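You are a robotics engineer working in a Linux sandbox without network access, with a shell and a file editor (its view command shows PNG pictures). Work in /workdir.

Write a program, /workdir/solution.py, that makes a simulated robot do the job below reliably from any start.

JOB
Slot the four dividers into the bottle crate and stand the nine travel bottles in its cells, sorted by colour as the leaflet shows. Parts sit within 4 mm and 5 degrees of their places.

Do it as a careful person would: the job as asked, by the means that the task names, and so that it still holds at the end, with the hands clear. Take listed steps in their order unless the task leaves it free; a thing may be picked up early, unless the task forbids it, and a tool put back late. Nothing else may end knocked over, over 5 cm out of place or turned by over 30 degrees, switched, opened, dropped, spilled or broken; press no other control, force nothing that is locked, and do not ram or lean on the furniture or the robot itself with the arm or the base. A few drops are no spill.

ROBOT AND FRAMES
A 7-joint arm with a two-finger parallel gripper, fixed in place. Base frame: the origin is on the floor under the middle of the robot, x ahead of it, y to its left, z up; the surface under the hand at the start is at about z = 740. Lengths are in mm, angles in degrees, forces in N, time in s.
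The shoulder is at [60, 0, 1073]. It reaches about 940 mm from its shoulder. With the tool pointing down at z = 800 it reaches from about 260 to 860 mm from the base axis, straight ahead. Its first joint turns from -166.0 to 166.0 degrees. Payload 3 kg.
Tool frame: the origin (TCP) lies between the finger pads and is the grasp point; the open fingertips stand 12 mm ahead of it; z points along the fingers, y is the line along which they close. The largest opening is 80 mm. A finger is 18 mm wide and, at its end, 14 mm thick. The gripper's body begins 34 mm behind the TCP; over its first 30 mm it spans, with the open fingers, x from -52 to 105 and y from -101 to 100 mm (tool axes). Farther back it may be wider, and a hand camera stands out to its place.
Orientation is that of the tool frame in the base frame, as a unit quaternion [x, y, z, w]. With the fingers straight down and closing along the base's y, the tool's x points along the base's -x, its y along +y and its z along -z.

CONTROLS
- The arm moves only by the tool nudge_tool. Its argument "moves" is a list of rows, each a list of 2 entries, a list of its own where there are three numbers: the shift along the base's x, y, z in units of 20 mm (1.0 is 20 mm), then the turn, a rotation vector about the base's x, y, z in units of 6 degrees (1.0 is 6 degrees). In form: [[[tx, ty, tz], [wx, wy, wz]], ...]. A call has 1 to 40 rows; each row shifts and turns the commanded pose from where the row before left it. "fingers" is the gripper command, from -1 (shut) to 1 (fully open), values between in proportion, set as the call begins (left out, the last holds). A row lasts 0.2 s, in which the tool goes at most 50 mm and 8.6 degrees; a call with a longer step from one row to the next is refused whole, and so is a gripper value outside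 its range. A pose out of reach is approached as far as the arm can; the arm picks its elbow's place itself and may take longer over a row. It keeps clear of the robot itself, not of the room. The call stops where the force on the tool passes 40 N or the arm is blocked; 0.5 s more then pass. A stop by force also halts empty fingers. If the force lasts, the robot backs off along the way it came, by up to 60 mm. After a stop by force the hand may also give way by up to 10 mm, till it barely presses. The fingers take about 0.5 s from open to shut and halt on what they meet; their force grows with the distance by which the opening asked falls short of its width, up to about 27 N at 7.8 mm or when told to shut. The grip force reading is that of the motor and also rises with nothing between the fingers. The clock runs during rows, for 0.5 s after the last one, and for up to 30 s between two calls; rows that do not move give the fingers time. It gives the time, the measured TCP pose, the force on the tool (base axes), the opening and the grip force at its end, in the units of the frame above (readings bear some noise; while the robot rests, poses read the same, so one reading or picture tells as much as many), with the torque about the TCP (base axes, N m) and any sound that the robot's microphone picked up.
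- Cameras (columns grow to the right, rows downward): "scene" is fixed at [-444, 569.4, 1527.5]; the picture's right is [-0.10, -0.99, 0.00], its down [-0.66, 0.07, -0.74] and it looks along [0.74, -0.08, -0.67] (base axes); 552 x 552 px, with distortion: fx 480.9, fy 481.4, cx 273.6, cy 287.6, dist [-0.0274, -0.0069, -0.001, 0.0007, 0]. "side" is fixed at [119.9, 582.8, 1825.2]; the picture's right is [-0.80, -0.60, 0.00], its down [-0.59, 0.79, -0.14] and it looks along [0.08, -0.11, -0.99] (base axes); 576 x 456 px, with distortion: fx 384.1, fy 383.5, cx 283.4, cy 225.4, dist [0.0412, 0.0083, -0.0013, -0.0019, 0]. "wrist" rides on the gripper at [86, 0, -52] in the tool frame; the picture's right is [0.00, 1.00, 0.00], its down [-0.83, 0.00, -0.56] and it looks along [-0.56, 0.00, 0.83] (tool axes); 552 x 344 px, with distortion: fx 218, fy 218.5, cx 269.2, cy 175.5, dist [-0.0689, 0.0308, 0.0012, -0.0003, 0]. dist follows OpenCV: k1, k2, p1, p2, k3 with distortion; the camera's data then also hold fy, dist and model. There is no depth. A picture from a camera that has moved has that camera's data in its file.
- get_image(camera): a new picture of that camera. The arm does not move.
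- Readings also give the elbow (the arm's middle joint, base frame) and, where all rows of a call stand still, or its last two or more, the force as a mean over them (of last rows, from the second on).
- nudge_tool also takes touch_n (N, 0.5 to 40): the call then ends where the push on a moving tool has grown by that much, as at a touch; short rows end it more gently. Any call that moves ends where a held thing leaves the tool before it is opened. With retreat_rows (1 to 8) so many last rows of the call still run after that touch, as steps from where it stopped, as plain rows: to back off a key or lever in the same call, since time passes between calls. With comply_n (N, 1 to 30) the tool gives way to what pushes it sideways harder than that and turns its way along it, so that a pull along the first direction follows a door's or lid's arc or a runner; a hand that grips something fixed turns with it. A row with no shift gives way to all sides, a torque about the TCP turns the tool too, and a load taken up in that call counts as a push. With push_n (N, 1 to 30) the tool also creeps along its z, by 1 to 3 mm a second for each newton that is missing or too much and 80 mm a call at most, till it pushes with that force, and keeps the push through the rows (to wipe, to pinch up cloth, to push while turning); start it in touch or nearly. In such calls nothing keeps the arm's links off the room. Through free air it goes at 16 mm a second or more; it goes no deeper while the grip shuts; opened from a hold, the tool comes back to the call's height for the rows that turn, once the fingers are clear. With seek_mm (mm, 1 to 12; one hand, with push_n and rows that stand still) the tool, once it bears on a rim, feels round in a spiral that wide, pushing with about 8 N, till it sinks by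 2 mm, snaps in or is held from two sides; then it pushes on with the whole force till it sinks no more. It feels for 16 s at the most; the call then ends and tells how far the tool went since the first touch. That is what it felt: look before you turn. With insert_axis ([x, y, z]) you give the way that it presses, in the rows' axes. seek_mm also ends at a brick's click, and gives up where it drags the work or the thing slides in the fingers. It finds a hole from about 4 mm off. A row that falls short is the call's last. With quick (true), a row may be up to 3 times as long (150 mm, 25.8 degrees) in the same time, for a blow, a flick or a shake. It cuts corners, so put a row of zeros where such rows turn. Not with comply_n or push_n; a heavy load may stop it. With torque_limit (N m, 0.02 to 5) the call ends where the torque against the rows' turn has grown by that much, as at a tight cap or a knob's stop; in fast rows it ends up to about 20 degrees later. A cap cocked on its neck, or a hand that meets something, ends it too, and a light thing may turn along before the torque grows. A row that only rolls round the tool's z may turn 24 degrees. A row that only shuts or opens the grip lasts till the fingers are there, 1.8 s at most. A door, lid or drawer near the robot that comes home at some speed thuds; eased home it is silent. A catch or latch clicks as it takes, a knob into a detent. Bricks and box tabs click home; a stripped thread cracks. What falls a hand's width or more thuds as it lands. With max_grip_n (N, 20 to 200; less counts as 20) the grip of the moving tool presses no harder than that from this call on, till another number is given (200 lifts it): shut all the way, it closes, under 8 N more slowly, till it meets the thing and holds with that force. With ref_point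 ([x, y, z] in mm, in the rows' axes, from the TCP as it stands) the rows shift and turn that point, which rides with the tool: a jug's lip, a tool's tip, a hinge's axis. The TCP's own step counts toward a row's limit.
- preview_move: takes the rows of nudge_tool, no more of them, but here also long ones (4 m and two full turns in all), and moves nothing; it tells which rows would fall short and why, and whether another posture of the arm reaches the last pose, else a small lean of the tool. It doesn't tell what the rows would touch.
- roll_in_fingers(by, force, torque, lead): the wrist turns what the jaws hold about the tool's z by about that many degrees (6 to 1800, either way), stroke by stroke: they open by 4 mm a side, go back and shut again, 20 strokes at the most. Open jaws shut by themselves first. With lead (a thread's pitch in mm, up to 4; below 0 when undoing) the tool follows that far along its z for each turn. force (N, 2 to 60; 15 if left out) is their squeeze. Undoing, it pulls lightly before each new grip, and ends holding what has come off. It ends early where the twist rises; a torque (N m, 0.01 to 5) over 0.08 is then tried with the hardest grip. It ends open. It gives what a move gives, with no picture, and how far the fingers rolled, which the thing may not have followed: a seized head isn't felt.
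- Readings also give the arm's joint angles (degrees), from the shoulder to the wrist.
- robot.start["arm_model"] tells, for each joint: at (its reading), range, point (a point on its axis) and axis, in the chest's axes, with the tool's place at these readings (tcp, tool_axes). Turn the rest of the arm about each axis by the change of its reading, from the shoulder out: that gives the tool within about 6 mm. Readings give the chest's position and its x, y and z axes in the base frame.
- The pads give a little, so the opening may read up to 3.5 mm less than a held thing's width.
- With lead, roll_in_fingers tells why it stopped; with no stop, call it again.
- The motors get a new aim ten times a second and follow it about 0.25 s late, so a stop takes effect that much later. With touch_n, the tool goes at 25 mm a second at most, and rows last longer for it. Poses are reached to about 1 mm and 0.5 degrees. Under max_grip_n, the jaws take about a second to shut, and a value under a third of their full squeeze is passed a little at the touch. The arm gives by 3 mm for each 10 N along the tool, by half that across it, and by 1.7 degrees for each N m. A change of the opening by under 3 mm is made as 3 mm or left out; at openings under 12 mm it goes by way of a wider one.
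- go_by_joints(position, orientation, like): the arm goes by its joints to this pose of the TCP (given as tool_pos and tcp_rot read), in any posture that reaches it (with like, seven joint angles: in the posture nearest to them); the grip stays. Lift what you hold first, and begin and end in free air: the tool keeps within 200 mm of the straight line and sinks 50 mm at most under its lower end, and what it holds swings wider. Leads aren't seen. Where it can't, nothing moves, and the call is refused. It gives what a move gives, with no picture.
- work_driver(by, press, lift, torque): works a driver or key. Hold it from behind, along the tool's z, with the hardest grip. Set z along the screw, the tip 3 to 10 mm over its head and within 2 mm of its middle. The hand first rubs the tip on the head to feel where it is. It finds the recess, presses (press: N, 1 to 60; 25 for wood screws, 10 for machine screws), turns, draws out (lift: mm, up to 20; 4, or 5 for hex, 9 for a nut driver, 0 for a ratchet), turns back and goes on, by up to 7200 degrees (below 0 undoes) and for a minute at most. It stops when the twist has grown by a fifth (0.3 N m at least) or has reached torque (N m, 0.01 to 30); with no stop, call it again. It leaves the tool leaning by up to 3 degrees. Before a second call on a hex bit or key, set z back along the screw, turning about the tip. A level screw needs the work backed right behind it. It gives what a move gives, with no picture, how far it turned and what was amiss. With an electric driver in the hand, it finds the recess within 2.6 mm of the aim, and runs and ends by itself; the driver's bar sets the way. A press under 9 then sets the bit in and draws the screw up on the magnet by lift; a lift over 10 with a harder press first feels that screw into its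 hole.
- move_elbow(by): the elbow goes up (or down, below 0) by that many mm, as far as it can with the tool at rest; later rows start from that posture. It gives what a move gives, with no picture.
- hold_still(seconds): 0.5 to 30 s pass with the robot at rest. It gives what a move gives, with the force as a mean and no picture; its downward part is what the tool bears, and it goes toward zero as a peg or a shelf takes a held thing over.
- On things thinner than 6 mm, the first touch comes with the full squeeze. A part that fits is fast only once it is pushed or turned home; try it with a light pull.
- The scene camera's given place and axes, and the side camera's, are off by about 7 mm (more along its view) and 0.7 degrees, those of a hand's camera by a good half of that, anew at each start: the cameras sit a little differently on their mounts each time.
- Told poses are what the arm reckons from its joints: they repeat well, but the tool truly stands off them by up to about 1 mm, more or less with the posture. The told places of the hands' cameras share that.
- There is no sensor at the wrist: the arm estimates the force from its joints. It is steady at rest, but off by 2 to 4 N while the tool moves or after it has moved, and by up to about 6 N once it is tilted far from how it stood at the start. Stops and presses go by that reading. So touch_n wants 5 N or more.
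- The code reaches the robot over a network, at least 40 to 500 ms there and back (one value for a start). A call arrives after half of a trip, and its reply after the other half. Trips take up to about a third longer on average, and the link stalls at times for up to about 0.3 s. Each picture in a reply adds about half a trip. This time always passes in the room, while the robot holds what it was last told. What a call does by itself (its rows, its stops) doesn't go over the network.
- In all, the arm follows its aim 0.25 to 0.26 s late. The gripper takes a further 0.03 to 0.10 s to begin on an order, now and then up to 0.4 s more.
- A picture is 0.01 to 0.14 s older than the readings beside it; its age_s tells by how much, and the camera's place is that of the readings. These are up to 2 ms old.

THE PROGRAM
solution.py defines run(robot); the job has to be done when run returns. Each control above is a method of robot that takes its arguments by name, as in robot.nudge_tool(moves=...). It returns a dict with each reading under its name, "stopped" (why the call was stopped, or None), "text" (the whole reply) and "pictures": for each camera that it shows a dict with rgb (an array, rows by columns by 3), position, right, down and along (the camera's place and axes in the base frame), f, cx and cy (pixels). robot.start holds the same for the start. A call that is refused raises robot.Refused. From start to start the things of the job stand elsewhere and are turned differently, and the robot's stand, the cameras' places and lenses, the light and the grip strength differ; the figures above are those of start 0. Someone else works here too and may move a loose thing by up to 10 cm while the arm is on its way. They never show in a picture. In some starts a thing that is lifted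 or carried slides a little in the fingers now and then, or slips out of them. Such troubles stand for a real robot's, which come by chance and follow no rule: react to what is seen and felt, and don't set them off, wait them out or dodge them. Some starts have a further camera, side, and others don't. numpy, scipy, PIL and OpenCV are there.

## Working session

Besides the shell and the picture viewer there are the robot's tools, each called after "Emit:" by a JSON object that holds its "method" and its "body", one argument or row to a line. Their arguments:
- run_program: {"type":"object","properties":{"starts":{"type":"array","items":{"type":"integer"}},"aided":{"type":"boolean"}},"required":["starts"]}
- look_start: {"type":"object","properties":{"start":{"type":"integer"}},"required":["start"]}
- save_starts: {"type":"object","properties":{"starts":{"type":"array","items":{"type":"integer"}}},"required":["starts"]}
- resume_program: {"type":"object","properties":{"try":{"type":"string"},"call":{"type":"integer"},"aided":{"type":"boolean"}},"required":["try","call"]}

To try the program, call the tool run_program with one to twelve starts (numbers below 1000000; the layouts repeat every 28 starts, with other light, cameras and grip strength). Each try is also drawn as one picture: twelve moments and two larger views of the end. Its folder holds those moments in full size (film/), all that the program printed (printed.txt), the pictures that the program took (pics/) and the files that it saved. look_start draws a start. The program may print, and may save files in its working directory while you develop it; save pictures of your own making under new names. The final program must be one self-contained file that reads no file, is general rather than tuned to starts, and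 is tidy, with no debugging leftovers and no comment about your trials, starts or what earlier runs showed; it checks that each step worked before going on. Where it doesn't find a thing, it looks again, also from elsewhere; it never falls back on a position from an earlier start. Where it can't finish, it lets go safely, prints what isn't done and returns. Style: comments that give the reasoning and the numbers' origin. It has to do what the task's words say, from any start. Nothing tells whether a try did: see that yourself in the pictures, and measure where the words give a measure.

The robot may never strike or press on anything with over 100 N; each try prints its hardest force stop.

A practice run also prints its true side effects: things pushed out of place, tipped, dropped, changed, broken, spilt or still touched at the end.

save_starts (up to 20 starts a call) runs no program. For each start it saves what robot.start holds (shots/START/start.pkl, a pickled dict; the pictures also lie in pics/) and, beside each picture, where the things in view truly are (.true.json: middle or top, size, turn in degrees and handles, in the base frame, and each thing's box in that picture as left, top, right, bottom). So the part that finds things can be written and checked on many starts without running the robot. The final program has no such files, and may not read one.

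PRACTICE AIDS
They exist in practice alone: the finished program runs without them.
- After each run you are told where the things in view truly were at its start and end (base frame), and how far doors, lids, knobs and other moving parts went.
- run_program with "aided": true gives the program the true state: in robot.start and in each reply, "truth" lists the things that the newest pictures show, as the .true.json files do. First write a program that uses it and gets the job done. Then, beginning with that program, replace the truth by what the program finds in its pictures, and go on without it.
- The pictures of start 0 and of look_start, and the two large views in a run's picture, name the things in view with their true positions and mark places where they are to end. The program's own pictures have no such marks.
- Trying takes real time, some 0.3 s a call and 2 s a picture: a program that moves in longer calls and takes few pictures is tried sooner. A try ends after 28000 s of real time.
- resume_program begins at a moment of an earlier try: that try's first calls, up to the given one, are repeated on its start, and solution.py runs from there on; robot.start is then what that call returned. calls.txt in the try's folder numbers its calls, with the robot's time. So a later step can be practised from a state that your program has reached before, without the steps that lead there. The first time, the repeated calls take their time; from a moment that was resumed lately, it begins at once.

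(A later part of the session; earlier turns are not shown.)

```bash
cd /workdir; cat src/70_world.py src/75_scout.py
```

```text
# ---------------------------------------------------------------------------- keeping track of things

class World:
    """Where everything is, as last seen."""

    def __init__(self):
        self.lens = Lens()
        self.table = self.crate = self.leaflet = None
        self.boards = []
        self.loose = []                 # parts that are neither in their places nor in the hand
        self.placed = {}                # parts by their entries in PLACES
        self.held = self.grip = None    # the part in the hand, and the grip on it as last seen
        self.doubts = Counter()         # how often a glance did not find a thing where it should be

    def things(self, *but):
        everything = [self.crate, self.leaflet, *self.boards, *self.loose, *self.placed.values()]
        return [thing for thing in everything if thing and thing not in but]

    def screens(self, *but):
        """The things that can hide others."""
        return [thing for thing in self.things(*but) if not isinstance(thing, Board)]

    def undone(self):
        return [place for place in PLACES if place not in self.placed]

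    def missing(self):
        """How many parts of each kind are not accounted for."""
        counts = Counter(kind for kind, _ in PLACES)
        counts.subtract(part.kind for part in [*self.loose, *self.placed.values(), self.held] if part)
        return counts

    def remove(self, part):
        self.loose = [other for other in self.loose if other is not part]
        self.placed = {place: other for place, other in self.placed.items() if other is not part}

    def in_crate(self, part):
        x, y, _ = np.abs(apply(inverse(self.crate.frame), part.position))
        return x < Crate.HALF_X and y < Crate.HALF_Y

    def sits_in(self, part, place):
        """Whether a part is down in that place. Grooves and cells then hold it as nearly as the job asks."""
        off = inverse(self.crate.place(*place)) @ part.frame
        turned = abs(wrap(heading(off[:3, 0]), 180))
        return np.linalg.norm(off[:2, 3]) < 8 and abs(off[2, 3]) < 4 and tilt_of(off) < 7 and turned < 15

    def settle(self, part):
        """Note a loose part that sits in a place of its kind, or set one that stands on what it stands on.

        Either is known better than a fit can tell.
        """
        for place in self.undone():
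            if place[0] == part.kind and self.sits_in(part, place):
                self.remove(part)
                self.placed[place], part.frame = part, self.crate.place(*place)
                return
        on_board = any(board.distance(np.r_[part.position[:2], board.position[2] + 1]) < 0 for board in self.boards)
        floor = self.table.height + (Crate.FLOOR if self.in_crate(part) else Board.HEIGHT * on_board)
        height = floor + (Divider.HEIGHT if isinstance(part, Divider) else Bottle.HALF)
        if tilt_of(part.frame) < 5 and abs(part.position[2] - height) < 5:
            part.frame = upright(*part.position[:2], height, heading(part.frame[:3, 0]))

    def put_crate(self, frame):
        """What is in the crate goes with it."""
        self.crate.frame = frame
        for place, part in self.placed.items():
            part.frame = self.crate.place(*place)

    def follow_crate(self, views):
        """Refit the crate; tells whether it is seen about where it was."""
        crate = self.crate.at(self.crate.frame)
        if fit(crate, views, self.screens(self.crate), (10, 10, 0.01, 0.001, 0.001, 5)) < 0.5:
            return False
        self.put_crate(crate.frame)
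        return True

    def find_fixtures(self, views):
        """The table, the crate, the boards and the leaflet; tells whether the first two were found."""
        self.table = self.table or find_table(views)
        if not self.table:
            return False
        low, high, height = self.table.low - 40, self.table.high + 40, self.table.height
        if not (self.crate and self.follow_crate(views)):
            crate = find_crate(views, Plan(low, high, 4.0), height)
            if not crate or fit(crate, views, (), SLIDING if self.crate else (30, 30, 5, 0.001, 0.001, 20)) < 0.25:
                return False
            if self.crate:
                facing = crate.frame[:3, 0] @ self.crate.frame[:3, 0] > 0
                self.put_crate(crate.frame @ turn(Z, 0 if facing else 180))
                self.follow_crate(views)
            else:
                self.crate = crate
        self.boards = find_boards(views, Plan(low, high, 6.0), height) or self.boards
        self.leaflet = find_leaflet(views, Plan(low, high, 6.0), height) or self.leaflet
        for thing in self.boards + [self.leaflet] * bool(self.leaflet):
            fit(thing, views, [self.crate], SLIDING)
        return True

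    def confirm(self, part, views):
        """Refit a part in several views; tells whether it is there."""
        screens = self.screens(part)
        if part.stands and self.in_crate(part):     # little more than its top is seen
            share = fit(part, views, screens, IN_PLACE, (6, 4, 3, 2))
            return share > 0.35 and (isinstance(part, Divider) or bottle_evidence(part, views, screens)["cap"] > 0.3)
        if isinstance(part, Divider):
            return fit(part, views, screens, IN_RACK, (6, 4, 3, 2)) * divider_quality(part, views, screens) > 0.12
        share = fit(part, views, screens, UPRIGHT if tilt_of(part.frame) < 3 else NEARBY, (6, 4, 3, 2))
        return bottle_quality(part, share, views, screens) > 0.35

    def review(self, views):
        """Strike off the placed parts that are not seen in their places. Bottles hide the dividers, but also prove them."""
        bottles = {place: part for place, part in self.placed.items() if isinstance(part, Bottle)}
        for place, part in list((bottles or self.placed).items()):
            if not (self.confirm(part, views) and self.sits_in(part, place)):
                self.remove(part)
            part.frame = self.crate.place(*place)

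    def search_cells(self, views):
        """A bottle that has got into a cell shows little more than its cap; what is missing helps to tell its colour."""
        for place in self.undone():
            colours = [colour for colour in COLOURS if self.missing()[colour]]
            bottle = place[0] in COLOURS and colours and Bottle(self.crate.place(*place), None)
            if bottle and all(part.distance(bottle.position) > 0 for part in self.loose):
                seen = bottle_evidence(bottle, views, self.screens())
                bottle = Bottle(bottle.frame, max(colours, key=seen.get))
                if seen["cap"] > 0.5 and self.confirm(bottle, views) and self.sits_in(bottle, place):
                    self.loose.append(bottle)

    def find_parts(self, views):
        """Drop the parts that are no longer where they were, and search for all that are missing."""
        for view in views:
            view.set_apart(self.crate)
        self.review(views)
        self.loose = [part for part in self.loose if self.confirm(part, views)]
        if any(self.missing()[kind] for kind in COLOURS):
            self.loose += find_standing_bottles(views, self.table, self.missing(), self.screens())
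        if any(self.missing()[kind] for kind in DIVIDERS):
            plan = Plan(self.table.low - 40, self.table.high + 40, 3.0)
            self.loose += find_dividers(views, plan, self.table.height, self.missing(), self.screens())
        for colour in COLOURS:
            if self.missing()[colour]:
                self.loose += find_fallen_bottles(views, self.table, colour, self.missing()[colour], self.screens())
        if self.placed:
            self.search_cells(views)
        for part in self.loose:
            self.settle(part)

    def doubt(self, thing, name):
        """A doubt that surveys have twice found groundless is not raised again."""
        self.doubts[thing] += 1
        if self.doubts[thing] <= 2:
            raise Trouble(f"{name} is no longer where it was")

    def watch(self, view):
        """Raise Trouble if the picture shows bare ground where a bottle or the crate should be."""
        view.set_apart(self.crate)
        for bottle in self.loose:
            if isinstance(bottle, Bottle):
                seen = bottle_evidence(bottle, [view], self.screens())
                if seen["cap"] < -0.1 and seen[bottle.colour] < 0.05 or seen[bottle.colour] < -0.3:
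                    self.doubt(bottle, f"a {bottle.name}")
        rim = along_line(lattice(both(Crate.HALF_X - 5), both(Crate.HALF_Y - 5), [Crate.HEIGHT])[[0, 1, 3, 2, 0]], 10)[0]
        shares = poll([view], apply(self.crate.frame, rim), ["table", "wood"], self.screens(self.crate))
        if shares["table"].sum() > max(4, 0.4 * shares["wood"].sum()):
            self.doubt(self.crate, "the crate")


# ---------------------------------------------------------------------------- getting about and looking

class Scout:
    """Takes the hand about at carrying height, and takes the pictures."""

    RINGS = ((350, 15), (520, 22), (680, 15))    # for a survey: the TCP's distance from the shoulder, and its lean
    SWEEP, WIDEST = 22.0, 100.0                  # degrees between its pictures, and from straight ahead at most

    def __init__(self, arm, world, planner):
        self.arm, self.world, self.planner = arm, world, planner
        self.way_out = []           # poses through which the hand gets back to carrying height
        self.azimuths = None
        self.calibrated = self.oriented = False

    def free_radius(self):
        """How far out the hand can swing round. Only the leaflet is high enough to be in a held part's way."""
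        if not (self.world.held and self.world.leaflet):
            return FAR
        skin = self.world.leaflet.skin
        high = skin[skin[:, 2] > self.world.table.height + CARRY - 2 * Bottle.HALF - 30]
        return np.clip(np.linalg.norm(high[:, :2] - self.arm.model.shoulder[:2], axis=1).min() - 110, 350, FAR)

    def rise(self):
        """Get back to carrying height the way the hand came."""
        way, self.way_out = self.way_out, []
        height = (self.world.table.height if self.world.table else NOMINAL_TABLE) + CARRY
        last = way[-1] if way else self.arm.aim
        way.append(self.arm.model.drawn_in(last, max(height, last[2, 3]), self.free_radius()))
        if max(gap_between(self.arm.aim, way[-1])) > 2:
            self.arm.move(*way)

    def go_over(self, frame):
        """Go to a pose at carrying height."""
        self.rise()
        gate = self.arm.model.drawn_in(frame, frame[2, 3], self.free_radius())
        self.arm.travel(gate)
        if gap_between(gate, frame)[0] > 1:
            self.arm.move(frame)

    def look(self, masked=True):
        """A picture; unless `masked`, the held part is not hidden from the fits."""
        picture, held = self.arm.robot.get_image(camera="wrist")["pictures"]["wrist"], self.world.held
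        riders = [Hand(self.arm.tool, self.arm.opening, whole=False)]
        if held:
            held.frame = self.arm.tool @ inverse(self.world.grip.held)
            riders += [held.at(held.frame)] * masked
        return View(picture, self.world.lens, riders)

    def look_at_held(self):
        """Measure how the part lies in the fingers. It may have slid or swung too far for one fit, so several are tried."""
        view, part, tool = self.look(masked=False), self.world.held, self.arm.tool
        slips = lattice((0, 8, -8, 16, -16), [0], (0, 8, 16, 24, -8), [0], (0, 8, -8), [0])
        best, best_score = part, 0.0
        for slip in sorted(slips, key=np.linalg.norm):
            if best_score > 0.85 - 0.006 * np.linalg.norm(slip):
                break
            guess = part.at(tool @ step_pose(slip) @ inverse(tool) @ part.frame)
            share = fit(guess, [view], (), IN_PADS[type(part)], (12, 8, 5, 3, 2), about=tool)
            score = share - 0.006 * sum(gap_between(part.frame, guess.frame))
            if score > best_score:
                best, best_score = guess, score
        if best_score < 0.3:
            raise Trouble(f"the {part.name} lies strangely in the fingers")
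        part.frame = best.frame
        self.world.grip = self.world.grip._replace(held=inverse(part.frame) @ tool)
        view.riders.append(best)
        return view

    def ring_point(self, azimuth, radius, height):
        out = radius * np.array([np.cos(np.radians(azimuth)), np.sin(np.radians(azimuth))])
        return np.r_[self.arm.model.shoulder[:2] + out, height]

    def look_from(self, azimuth, radius, lean, yaw=0.0):
        self.go_over(pointing_down(self.ring_point(azimuth, radius, NOMINAL_TABLE + CARRY + 10), azimuth + yaw, lean))
        return self.look()

    def sweep(self):
        """Pictures along the first ring, to either side for as long as the table goes on."""
        start = heading(self.arm.tool[:3, 3] - self.arm.model.shoulder)
        views = {start: self.look_from(start, *self.RINGS[0])}
        for step in (-self.SWEEP, self.SWEEP):
            azimuth = start
            while abs(azimuth + step) < self.WIDEST:
                beyond = np.array([self.ring_point(azimuth + 1.2 * step, r, NOMINAL_TABLE) for r in range(300, 900, 20)])
                if poll([views[azimuth]], beyond, ["table"])["table"].sum() < 2:
                    break
                azimuth += step
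                views[azimuth] = self.look_from(azimuth, *self.RINGS[0])
        self.azimuths = sorted(views)
        return list(views.values())

    def look_round(self, yaw):
        """Pictures of the whole table from rings round the robot; with a yaw, from between the usual places."""
        views = [] if self.azimuths else self.sweep()
        for radius, lean in self.RINGS[bool(views):]:
            radius = min(radius, self.free_radius())
            here = heading(self.arm.tool[:3, 3] - self.arm.model.shoulder)
            backward = abs(self.azimuths[0] - here) > abs(self.azimuths[-1] - here)
            for azimuth in self.azimuths[::-1 if backward else 1]:
                views.append(self.look_from(azimuth + yaw / 5, radius, lean, yaw))
        return views

    def look_at(self, point, yaw, lean, height):
        """A picture with the point a little above its middle, clear of the fingers; None if the hand cannot get there."""
        frame = pointing_down((0, 0, height), yaw, lean)
        eye, ray = apply(frame, (86, 0, -52)), frame[:3, :3] @ (-0.42, 0, 0.91)
        frame = shift(*(point - eye - ray * (point[2] - eye[2]) / ray[2])) @ frame
        room = self.planner.room()
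        way = [frame, room.over(frame)]
        if not (room.reaches(way) and room.clears(Hand(frame, 80), way, 15)):
            return None
        self.go_over(way[-1])
        self.way_out = way[1:]
        self.arm.move(frame)
        return self.look()

    def look_at_crate(self, angles, height):
        """Pictures of the crate, for pairs of the tool's yaw from the crate's side and its lean."""
        crate = self.world.crate
        outward = heading(crate.position - self.arm.model.shoulder)
        front = outward + wrap(heading(crate.frame[:3, 1]) - outward, 180)
        top = apply(crate.frame, (0, 0, Crate.HEIGHT))
        views = [self.look_at(top, front + yaw, lean, crate.position[2] + height) for yaw, lean in angles]
        return [view for view in views if view]

    def survey(self):
        """Find everything anew; what is not found is looked for from other places as well."""
        world, views = self.world, []
        if not world.held:
            self.rise()
            self.arm.set_fingers(80)
        for yaw in (0, -45, 45):
            views += self.look_round(yaw)
            if not world.find_fixtures(views):
                continue
            if not self.calibrated:
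                close = self.look_at_crate(((-60, 0), (0, 25), (90, 0), (90, 25), (0, 0)), 210)
                self.calibrated = len(close) > 2 and calibrate(world.lens, world.crate, close, ()) > 0.6
                world.table.height = world.crate.position[2]
                views += close
                world.find_fixtures(views)
            world.find_parts(views)
            self.oriented = self.oriented or face_label(world.crate, views, world.screens(world.crate))
            if self.calibrated and self.oriented and not +world.missing():
                return
        if not (world.crate and self.calibrated and self.oriented):
            raise Trouble("the crate or its label was not found")
```

```bash
cd /workdir; cat src/80_job.py; cat tmp/psim.py; cat tmp/harness.py
```

```text
# ---------------------------------------------------------------------------- the job

# For lowering a part: how far over its seat it first meets something, by how much its foot may
# then be off along and across it, and where to try next (x, y, yaw) if it lands on a rim.
Entry = namedtuple("Entry", "height play search")
GROOVE_SEARCH = ((0, 0, 0), (0, 0.8, 0), (0, -0.8, 0), (1.2, 0, 0), (-1.2, 0, 0), (0, 0, 0.5), (0, 0, -0.5),
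                 (0, 1.6, 0), (0, -1.6, 0))
CELL_SEARCH = ((0, 0, 0), (0, 0, 0), (3, 0, 0), (-3, 0, 0), (0, 2.5, 0), (0, -2.5, 0))
ENTRIES = {"long": Entry(Crate.HEIGHT - Crate.FLOOR, (0.5, 0.4), GROOVE_SEARCH),    # grooves leave 0.7 mm a side
           "short": Entry(Divider.HEIGHT, (0.5, 0.4), GROOVE_SEARCH),
           **dict.fromkeys(COLOURS, Entry(Divider.HEIGHT, (2, 2), CELL_SEARCH)),    # cells leave 3 mm a side
           "aside": Entry(20, (5, 5), CELL_SEARCH[:1])}


class Job:
    """Looks, plans one move, makes it and checks it, till all places are filled."""

    STEPS = 60      # the job takes 13 moves, and up to 3 more for each fallen bottle

    def __init__(self, robot):
        self.arm, self.world = Arm(robot), World()
        self.planner = Planner(self.arm.model, self.world)
        self.scout = Scout(self.arm, self.world, self.planner)

    def refit(self, part, views):
        """Follow a resting part over the table. Views from one direction do not tell its height and tilt well."""
        screens, reaches = self.world.screens(part), (12, 8, 5, 3, 2)
        if isinstance(part, Divider):
            share = fit(part, views, screens, IN_RACK, reaches)
        else:
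            share = fit(part, views, screens, RESTING, reaches, about=pose(part.position))
        if share < 0.3:
            raise Trouble(f"the {part.name} is no longer where it was")
        if part in self.world.loose:
            self.world.settle(part)

    def pick(self, move):
        """Look, come nearer, look again, grip and lift. Tells whether the plan still held on those looks."""
        world, arm, scout, part, grip = self.world, self.arm, self.scout, move.part, move.grip
        room, views = self.planner.room(part, tight=True), []
        scout.go_over(room.empty_way(part.frame @ grip.frame)[-1])
        arm.set_fingers(move.opening)
        for stage in (1, 0):
            views.append(scout.look())
            world.watch(views[-1])
            self.refit(part, views)
            way = room.empty_way(part.frame @ grip.frame)
            if not room.admits(part, way[0], move.opening):
                return False
            scout.way_out = way[stage + 1:]
            # A fingertip may find the ground, or a rack's rail, a little early.
            if not arm.feel(way[stage + 1], way[stage]) and gap_between(arm.tool, way[0])[0] > 6:
                raise Trouble(f"the hand met something on its way to the {part.name}")
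        arm.grip()
        if not (arm.holding and grip.width - 7 < arm.opening < grip.width + 4):
            arm.set_fingers(move.opening)
            raise Trouble(f"the fingers missed the {part.name}")
        world.remove(part)
        world.held, world.grip = part, grip
        self.planner.parked.discard(part)
        scout.way_out = room.laden_way(arm.aim)[1:]
        arm.move(shift(z=25) @ arm.aim, pace=0.1)
        return True

    def aim_held(self, frame):
        """The pose to command so that the held part comes to a frame, allowing for the arm's present error."""
        return frame @ self.world.grip.held @ inverse(self.arm.tool) @ self.arm.aim

    def carry(self, goal):
        """Bring the held part over its goal; gives the goal, revised for how the part then lies in the fingers."""
        world, arm, scout, part = self.world, self.arm, self.scout, self.world.held
        room = self.planner.room(tight=True)
        low = scout.way_out and not goal.place
        shortcut = low and room.shortcut(part, world.grip, shift(z=-25) @ arm.aim, goal.frame @ world.grip.held)
        if shortcut:
            scout.way_out = []
            arm.move(*shortcut, pace=0.6)
        else:
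            scout.go_over(room.over(goal.frame @ world.grip.held))
        view = scout.look_at_held()
        world.watch(view)
        if goal.place and not world.follow_crate([view]):
            world.doubt(world.crate, "the crate")
        room = self.planner.room(tight=True)
        goals = self.planner.place_goals(goal.place) if goal.place else [goal]
        goals = [other for other in goals if gap_between(other.frame, goal.frame)[1] < 90]
        for margins in (self.planner.room(), room):
            for other in goals:
                if margins.can_leave(part, world.grip, other):
                    scout.way_out = room.laden_way(other.frame @ world.grip.held)[1:]
                    if not shortcut:
                        arm.move(scout.way_out[-1])
                    return other
        raise Trouble(f"the {part.name} has shifted in the fingers")

    def lower(self, goal):
        """Bring the held part down onto its goal, steering by pictures that show both it and the crate.

        The camera's errors then cancel. Where the part lands on a rim, it is lifted and tried a little to the side.
        """
        world, arm, scout, part = self.world, self.arm, self.scout, self.world.held
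        entry = ENTRIES[part.kind if goal.place else "aside"]
        hover = entry.height + 6 - (goal.frame - world.crate.place(*goal.place) if goal.place else np.zeros((4, 4)))[2, 3]
        in_crate = inverse(world.crate.frame) @ goal.frame

        def target(height, offset=(0, 0, 0)):
            seat = world.crate.frame @ in_crate if goal.place else goal.frame
            return shift(z=height) @ seat @ upright(*offset[:2], 0, offset[2])

        def look():
            view = scout.look_at_held()
            if goal.place:
                world.follow_crate([view])      # bottles may hide the crate from here; it then stays as it was seen

        way = [frame @ world.grip.held for frame in (target(90), target(hover + 12))]
        if not arm.feel(*way[bool(arm.tool[2, 3] < way[0][2, 3] + 5):]):
            raise Trouble(f"the {part.name} met something on its way down")
        for offset in entry.search:
            for _ in range(4):
                arm.settle(self.aim_held(target(hover, offset)))
                look()
                off = apply(inverse(target(hover, offset)) @ part.frame, part.foot) - part.foot
                if np.all(np.abs(off[:, :2]) < entry.play):
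                    break
            if arm.feel(self.aim_held(target(0, offset))):
                return
            look()
            if part.position[2] < target(3)[2, 3]:
                return
            arm.move(shift(z=target(hover + 4)[2, 3] - part.position[2]) @ arm.aim, pace=0.3)
        raise Trouble(f"the {part.name} did not go down into its place")

    def release(self):
        world, arm, part = self.world, self.arm, self.world.held
        arm.set_fingers(world.grip.width + RELEASE)
        world.held = None
        world.loose.append(part)
        self.scout.way_out = self.planner.room().empty_way(arm.aim)[1:]
        arm.move(self.scout.way_out.pop(0), pace=0.3)

    def check(self, part, goal):
        """See from near, and from higher up and aside, that a part has stayed where it was let go."""
        world, arm, scout = self.world, self.arm, self.scout
        part.frame = goal.frame
        if goal.place:
            part.frame = shift(z=world.crate.place(*goal.place)[2, 3] - part.position[2]) @ part.frame
        arm.set_fingers(60)
        views, room = [scout.look()], self.planner.room(tight=True)
        beside = [room.over(scout.way_out[-1] @ shift(y=side)) for side in both(80)]
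        scout.way_out += [frame for frame in beside if room.reaches([frame])][:1]
        scout.rise()
        views.append(scout.look())
        if fit(part, views, world.screens(part), IN_PLACE, (10, 6, 4, 3, 2)) < 0.3:
            raise Trouble(f"the {part.name} has not stayed where it was put")
        world.settle(part)
        if goal.place and goal.place not in world.placed:
            raise Trouble(f"the {part.name} does not sit in its place")
        if not goal.place and part.stands:
            self.planner.parked.add(part)

    def put(self, goal):
        part, goal = self.world.held, self.carry(goal)
        self.lower(goal)
        self.release()
        self.check(part, goal)

    def make(self, move):
        attempt = move.part, move.grip.frame.tobytes()
        self.planner.failures[attempt] += 1
        if self.pick(move):
            self.put(move.goal)
            self.planner.failures[attempt] -= 1

    def let_go(self):
        """Set the held part down by feel on a free spot, however it lies in the fingers."""
        _, x, y, azimuth = self.planner.room().free_spots(self.arm.tool[:3, 3])[0]
        over = pointing_down((x, y, self.world.table.height + CARRY), azimuth)
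        self.scout.go_over(over)
        self.arm.feel(shift(z=20 - CARRY) @ over)
        self.world.held.frame = self.arm.tool @ inverse(self.world.grip.held)
        self.release()

    def go_on_with_held(self, place, setbacks):
        """After a setback, try the place again. Then a bottle is put aside, to be gripped anew."""
        hopeful = setbacks <= (2 if isinstance(self.world.held, Bottle) else 4)
        goal = setbacks <= 4 and self.planner.goal_for_held(place if hopeful else None)
        if goal:
            self.put(goal)
        else:
            self.let_go()
            raise Trouble("a part had to be set down")

    def inspect(self):
        """A last look at the filled crate."""
        views = self.scout.look_at_crate(((0, 25), (-60, 0), (60, 15)), CARRY - 40)
        self.world.follow_crate(views)
        self.world.review(views)
        if self.world.undone():
            raise Trouble("a bottle is not seen in its place")

    def work(self):
        world, sure, setbacks = self.world, False, 0
        fruitless = Counter()       # by kind: how often no move was found
        for _ in range(self.STEPS):
            try:
                if not sure:
                    self.scout.survey()
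                    sure = True
                if not world.undone():
                    return self.inspect()
                # A bottle that cannot be had may come to light once the others are out of the way.
                place = min(world.undone(), key=lambda place: place[0] in COLOURS and fruitless[place[0]] // 2)
                if fruitless[place[0]] >= 4:
                    return None
                if world.held:
                    self.go_on_with_held(place, setbacks)
                    continue
                move, setbacks = self.planner.choose(place), 0
                if not move:
                    fruitless[place[0]] += 1
                    raise Trouble(f"no way was found to fetch a {place[0]} part")
                self.make(move)
            except (Trouble, self.arm.robot.Refused) as trouble:
                print(f"Looking again: {trouble}.")
                sure, setbacks = False, setbacks + 1
                if not self.arm.holding:
                    world.held = None
                if setbacks > 8:
                    return None

    def finish(self):
        """Leave the hand empty and clear of everything."""
        try:
            if self.world.held:
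                self.let_go()
            self.scout.rise()
        except (Trouble, self.arm.robot.Refused) as trouble:
            print(f"The hand could not be cleared: {trouble}.")


def run(robot):
    job = Job(robot)
    job.work()
    job.finish()
    if job.world.undone():
        print("Not in place:", ", ".join(kind + (" divider" if kind in DIVIDERS else " bottle") for kind, _ in job.world.undone()))
"""offline planning from a run's surveyed world"""
from rw import *
def sim(run,verbose=True):
    tr=open('/workdir/runs/%s/trace.txt'%run).read(); n=int(tr.split('surveyed to v')[1].split()[0])
    w,d=world_of(R(run,n)); st=pickle.load(open('/workdir/shots/%d/start.pkl'%(int(run.split('start')[1])%28),'rb'))
    K=Kinematics(st); P=Planner(K,w); out=[]
    for k in range(30):
        if not w.undone(): break
        t=time.time(); pl=w.undone()[0]; m=P.choose(pl)
        if not m: out.append('NONE %s %.0fs'%(pl,time.time()-t)); break
        a=m.part.frame@m.grip.frame; b=m.goal.frame@m.grip.held
        sc='' if m.goal.place else ' sc' if P.room(m.part,tight=True).shortcut(m.part,m.grip,a,b) else ' high'
        drop=m.goal.place and m.goal.frame[2,3]-w.crate.place(*m.goal.place)[2,3]
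        out.append('%s%s[c%.1f w%d/%d z%d l%d/%d%s%s%s]'%(m.part.kind[0],m.goal.place[1] if m.goal.place else '*' if tilt_of(m.goal.frame)<8 else '_',m.cost%100 if m.cost<50 else m.cost-100,m.grip.width,m.opening,m.grip.frame[2,3],tool_lean(a),tool_lean(b),' d%d'%drop if drop and drop>2 else '',sc,' %.0fs'%(time.time()-t) if time.time()-t>3 else ''))
        w.remove(m.part); P.parked.discard(m.part); m.part.frame=m.goal.frame if not m.goal.place else w.crate.place(*m.goal.place); w.loose.append(m.part); w.settle(m.part)
        if not m.goal.place and m.part.stands: P.parked.add(m.part)
    print(run,' '.join(out))
if __name__=='__main__':
    for r in sys.argv[1:]: sim(r)
"""dev instrumentation: logs to trace.txt, saves views"""
import time,pickle,traceback,numpy as np,cv2,os
np.set_printoptions(precision=2,suppress=True,linewidth=200)
def install(G):
    Job,Arm,World,Scout,Planner=G['Job'],G['Arm'],G['World'],G['Scout'],G['Planner']; S=dict(t0=time.time(),truth=[],n=0,t=0,job=None,views=[],call=0)
    out=open('trace.txt','w')
    def log(*a): print('%4d %4d c%d'%(time.time()-S['t0'],S['t'],S['call']),*a,file=out,flush=True)
    G['log']=log
    def err(th):
        D=isinstance(th,G['Divider']); name='crate' if isinstance(th,G['Crate']) else getattr(th,'kind',None)
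        c=G['apply'](th.frame,(0,0,-35 if D else 27 if name=='crate' else 0))
        T=[t for t in S['truth'] if name and name in t['name']]
        s='%s@%s tilt%.1f'%(name,c.round(1),G['tilt_of'](th.frame))
        if T:
            t=min(T,key=lambda t:np.linalg.norm(c-t['centre']))
            s+=' err%s yaw%.1f ttilt%s'%(((c-t['centre'])@th.frame[:3,:3]).round(1),G['wrap'](G['heading'](th.frame[:3,0])-t['yaw'],180),t['tilt'])
        return s
    class R:
        def __init__(s,r): s.r=r; s.start=r.start; s.Refused=r.Refused
        def __getattr__(s,k):
            f=getattr(s.r,k)
            def g(**kw):
                S['call']+=1; x=f(**kw); S['t']=x.get('t',S['t'])
                if k=='get_image': S['truth']=x.get('truth',[]); S['pic']=x['pictures']['wrist']
                elif x.get('stopped') or any('reach' in kk or 'sound' in kk for kk in x): log('   !',k,(x.get('stopped') or '').replace('the force on the tool changed by as much as was asked','TOUCH').split(';')[0],[ (kk,x[kk]) for kk in x if 'reach' in kk or 'sound' in kk],x['tool_pos'],x['wrist_force'],x['ft_torque'],x['finger_gap'])
                return x
            return g
    def wrapm(cls,name,before=None,after=None):
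        f=getattr(cls,name)
        def g(self,*a,**k):
            if before: before(self,*a,**k)
            r=f(self,*a,**k)
            if after: after(self,r,*a,**k)
            return r
        setattr(cls,name,g)
    def after_look(j,v,*a,**k):
        v.raw=S['pic']['rgb']; v.n=S['n']; S['n']+=1; S['last']=v
        pickle.dump(dict(pic=S['pic'],tool=j.arm.tool,opening=j.arm.opening,truth=S['truth'],lens=j.world.lens.__dict__,
             things=[(type(t).__name__,getattr(t,'kind',None),t.frame) for t in j.world.things()],
             table=j.world.table and (j.world.table.outline.corners,j.world.table.height),held=j.world.held and (type(j.world.held).__name__,j.world.held.kind,j.world.held.frame)),open('v%03d.pkl'%v.n,'wb'))
    wrapm(Scout,'look',after=after_look)
    wrapm(Scout,'survey',lambda j:log('survey from v%d'%S['n']),lambda j,r:log('surveyed to v%d'%S['n'],dict(+j.world.missing()),np.round(j.azimuths),'table %.1f'%j.world.table.height,'boards',len(j.world.boards),bool(j.world.leaflet),[(p.kind,round(G['tilt_of'](p.frame))) for p in j.world.loose if G['tilt_of'](p.frame)>5]))
    def pm(j,m,place):
        if not m: return log('NOMOVE',place)
        t=m.part.frame@m.grip.frame; u=m.goal.frame@m.grip.held
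        log('MOVE',place,m.part.kind,m.part.position.round(),'tilt %d'%G['tilt_of'](m.part.frame),'grip',m.grip.frame[:3,3].round(),'w',m.grip.width,'open %d'%m.opening,'lean %d/%d'%(G['tool_lean'](t),G['tool_lean'](u)),'->',m.goal.place,m.goal.frame[:3,3].round(),'tilt %d'%G['tilt_of'](m.goal.frame))
    wrapm(Planner,'choose',after=pm)
    f0=G['fit']
    def fit(th,views,*a,**k):
        b=th.frame; r=f0(th,views,*a,**k)
        if S.get('quiet'): S['shares'].append(r)
        if 0<len(views)<=3 and hasattr(views[-1],'n') and not S.get('quiet'):
            d=G['inverse'](b)@th.frame
            log('   fit v%d'%views[-1].n,'%.2f'%r,'d',np.r_[d[:3,3],G['rotation_vector'](d)].round(1),err(th))
        return r
    G['fit']=fit
    def lb(j): S['quiet']=True; S['h0']=j.world.grip.held
    def la(j,r):
        S['quiet']=False; d=j.world.grip.held; d=G['inverse'](d)@S['h0']
        log('   held v%d'%r.n,'%.2f/%d'%(max(S['shares']),len(S['shares'])),'d',np.r_[d[:3,3],G['rotation_vector'](d)].round(1),err(j.world.held)); S['shares']=[]
    wrapm(Scout,'look_at_held',lb,la); S['shares']=[]
    wrapm(G['Room'],'shortcut',after=lambda s,r,*a:log('   shortcut',r and len(r)))
    wrapm(Arm,'grip',after=lambda a,r:log('   grip',a.opening,a.force))
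    wrapm(Arm,'set_fingers',after=lambda a,r,o:None)
    run0=G['run']; pr=print
    def myprint(*a): S['quiet']=False; S['shares']=[]; log('PRINT',*a)
    G['print']=myprint
    def run(robot):
        try: run0(R(robot))
        except BaseException: log(traceback.format_exc()); raise
        log('END')
    G['run']=run
```

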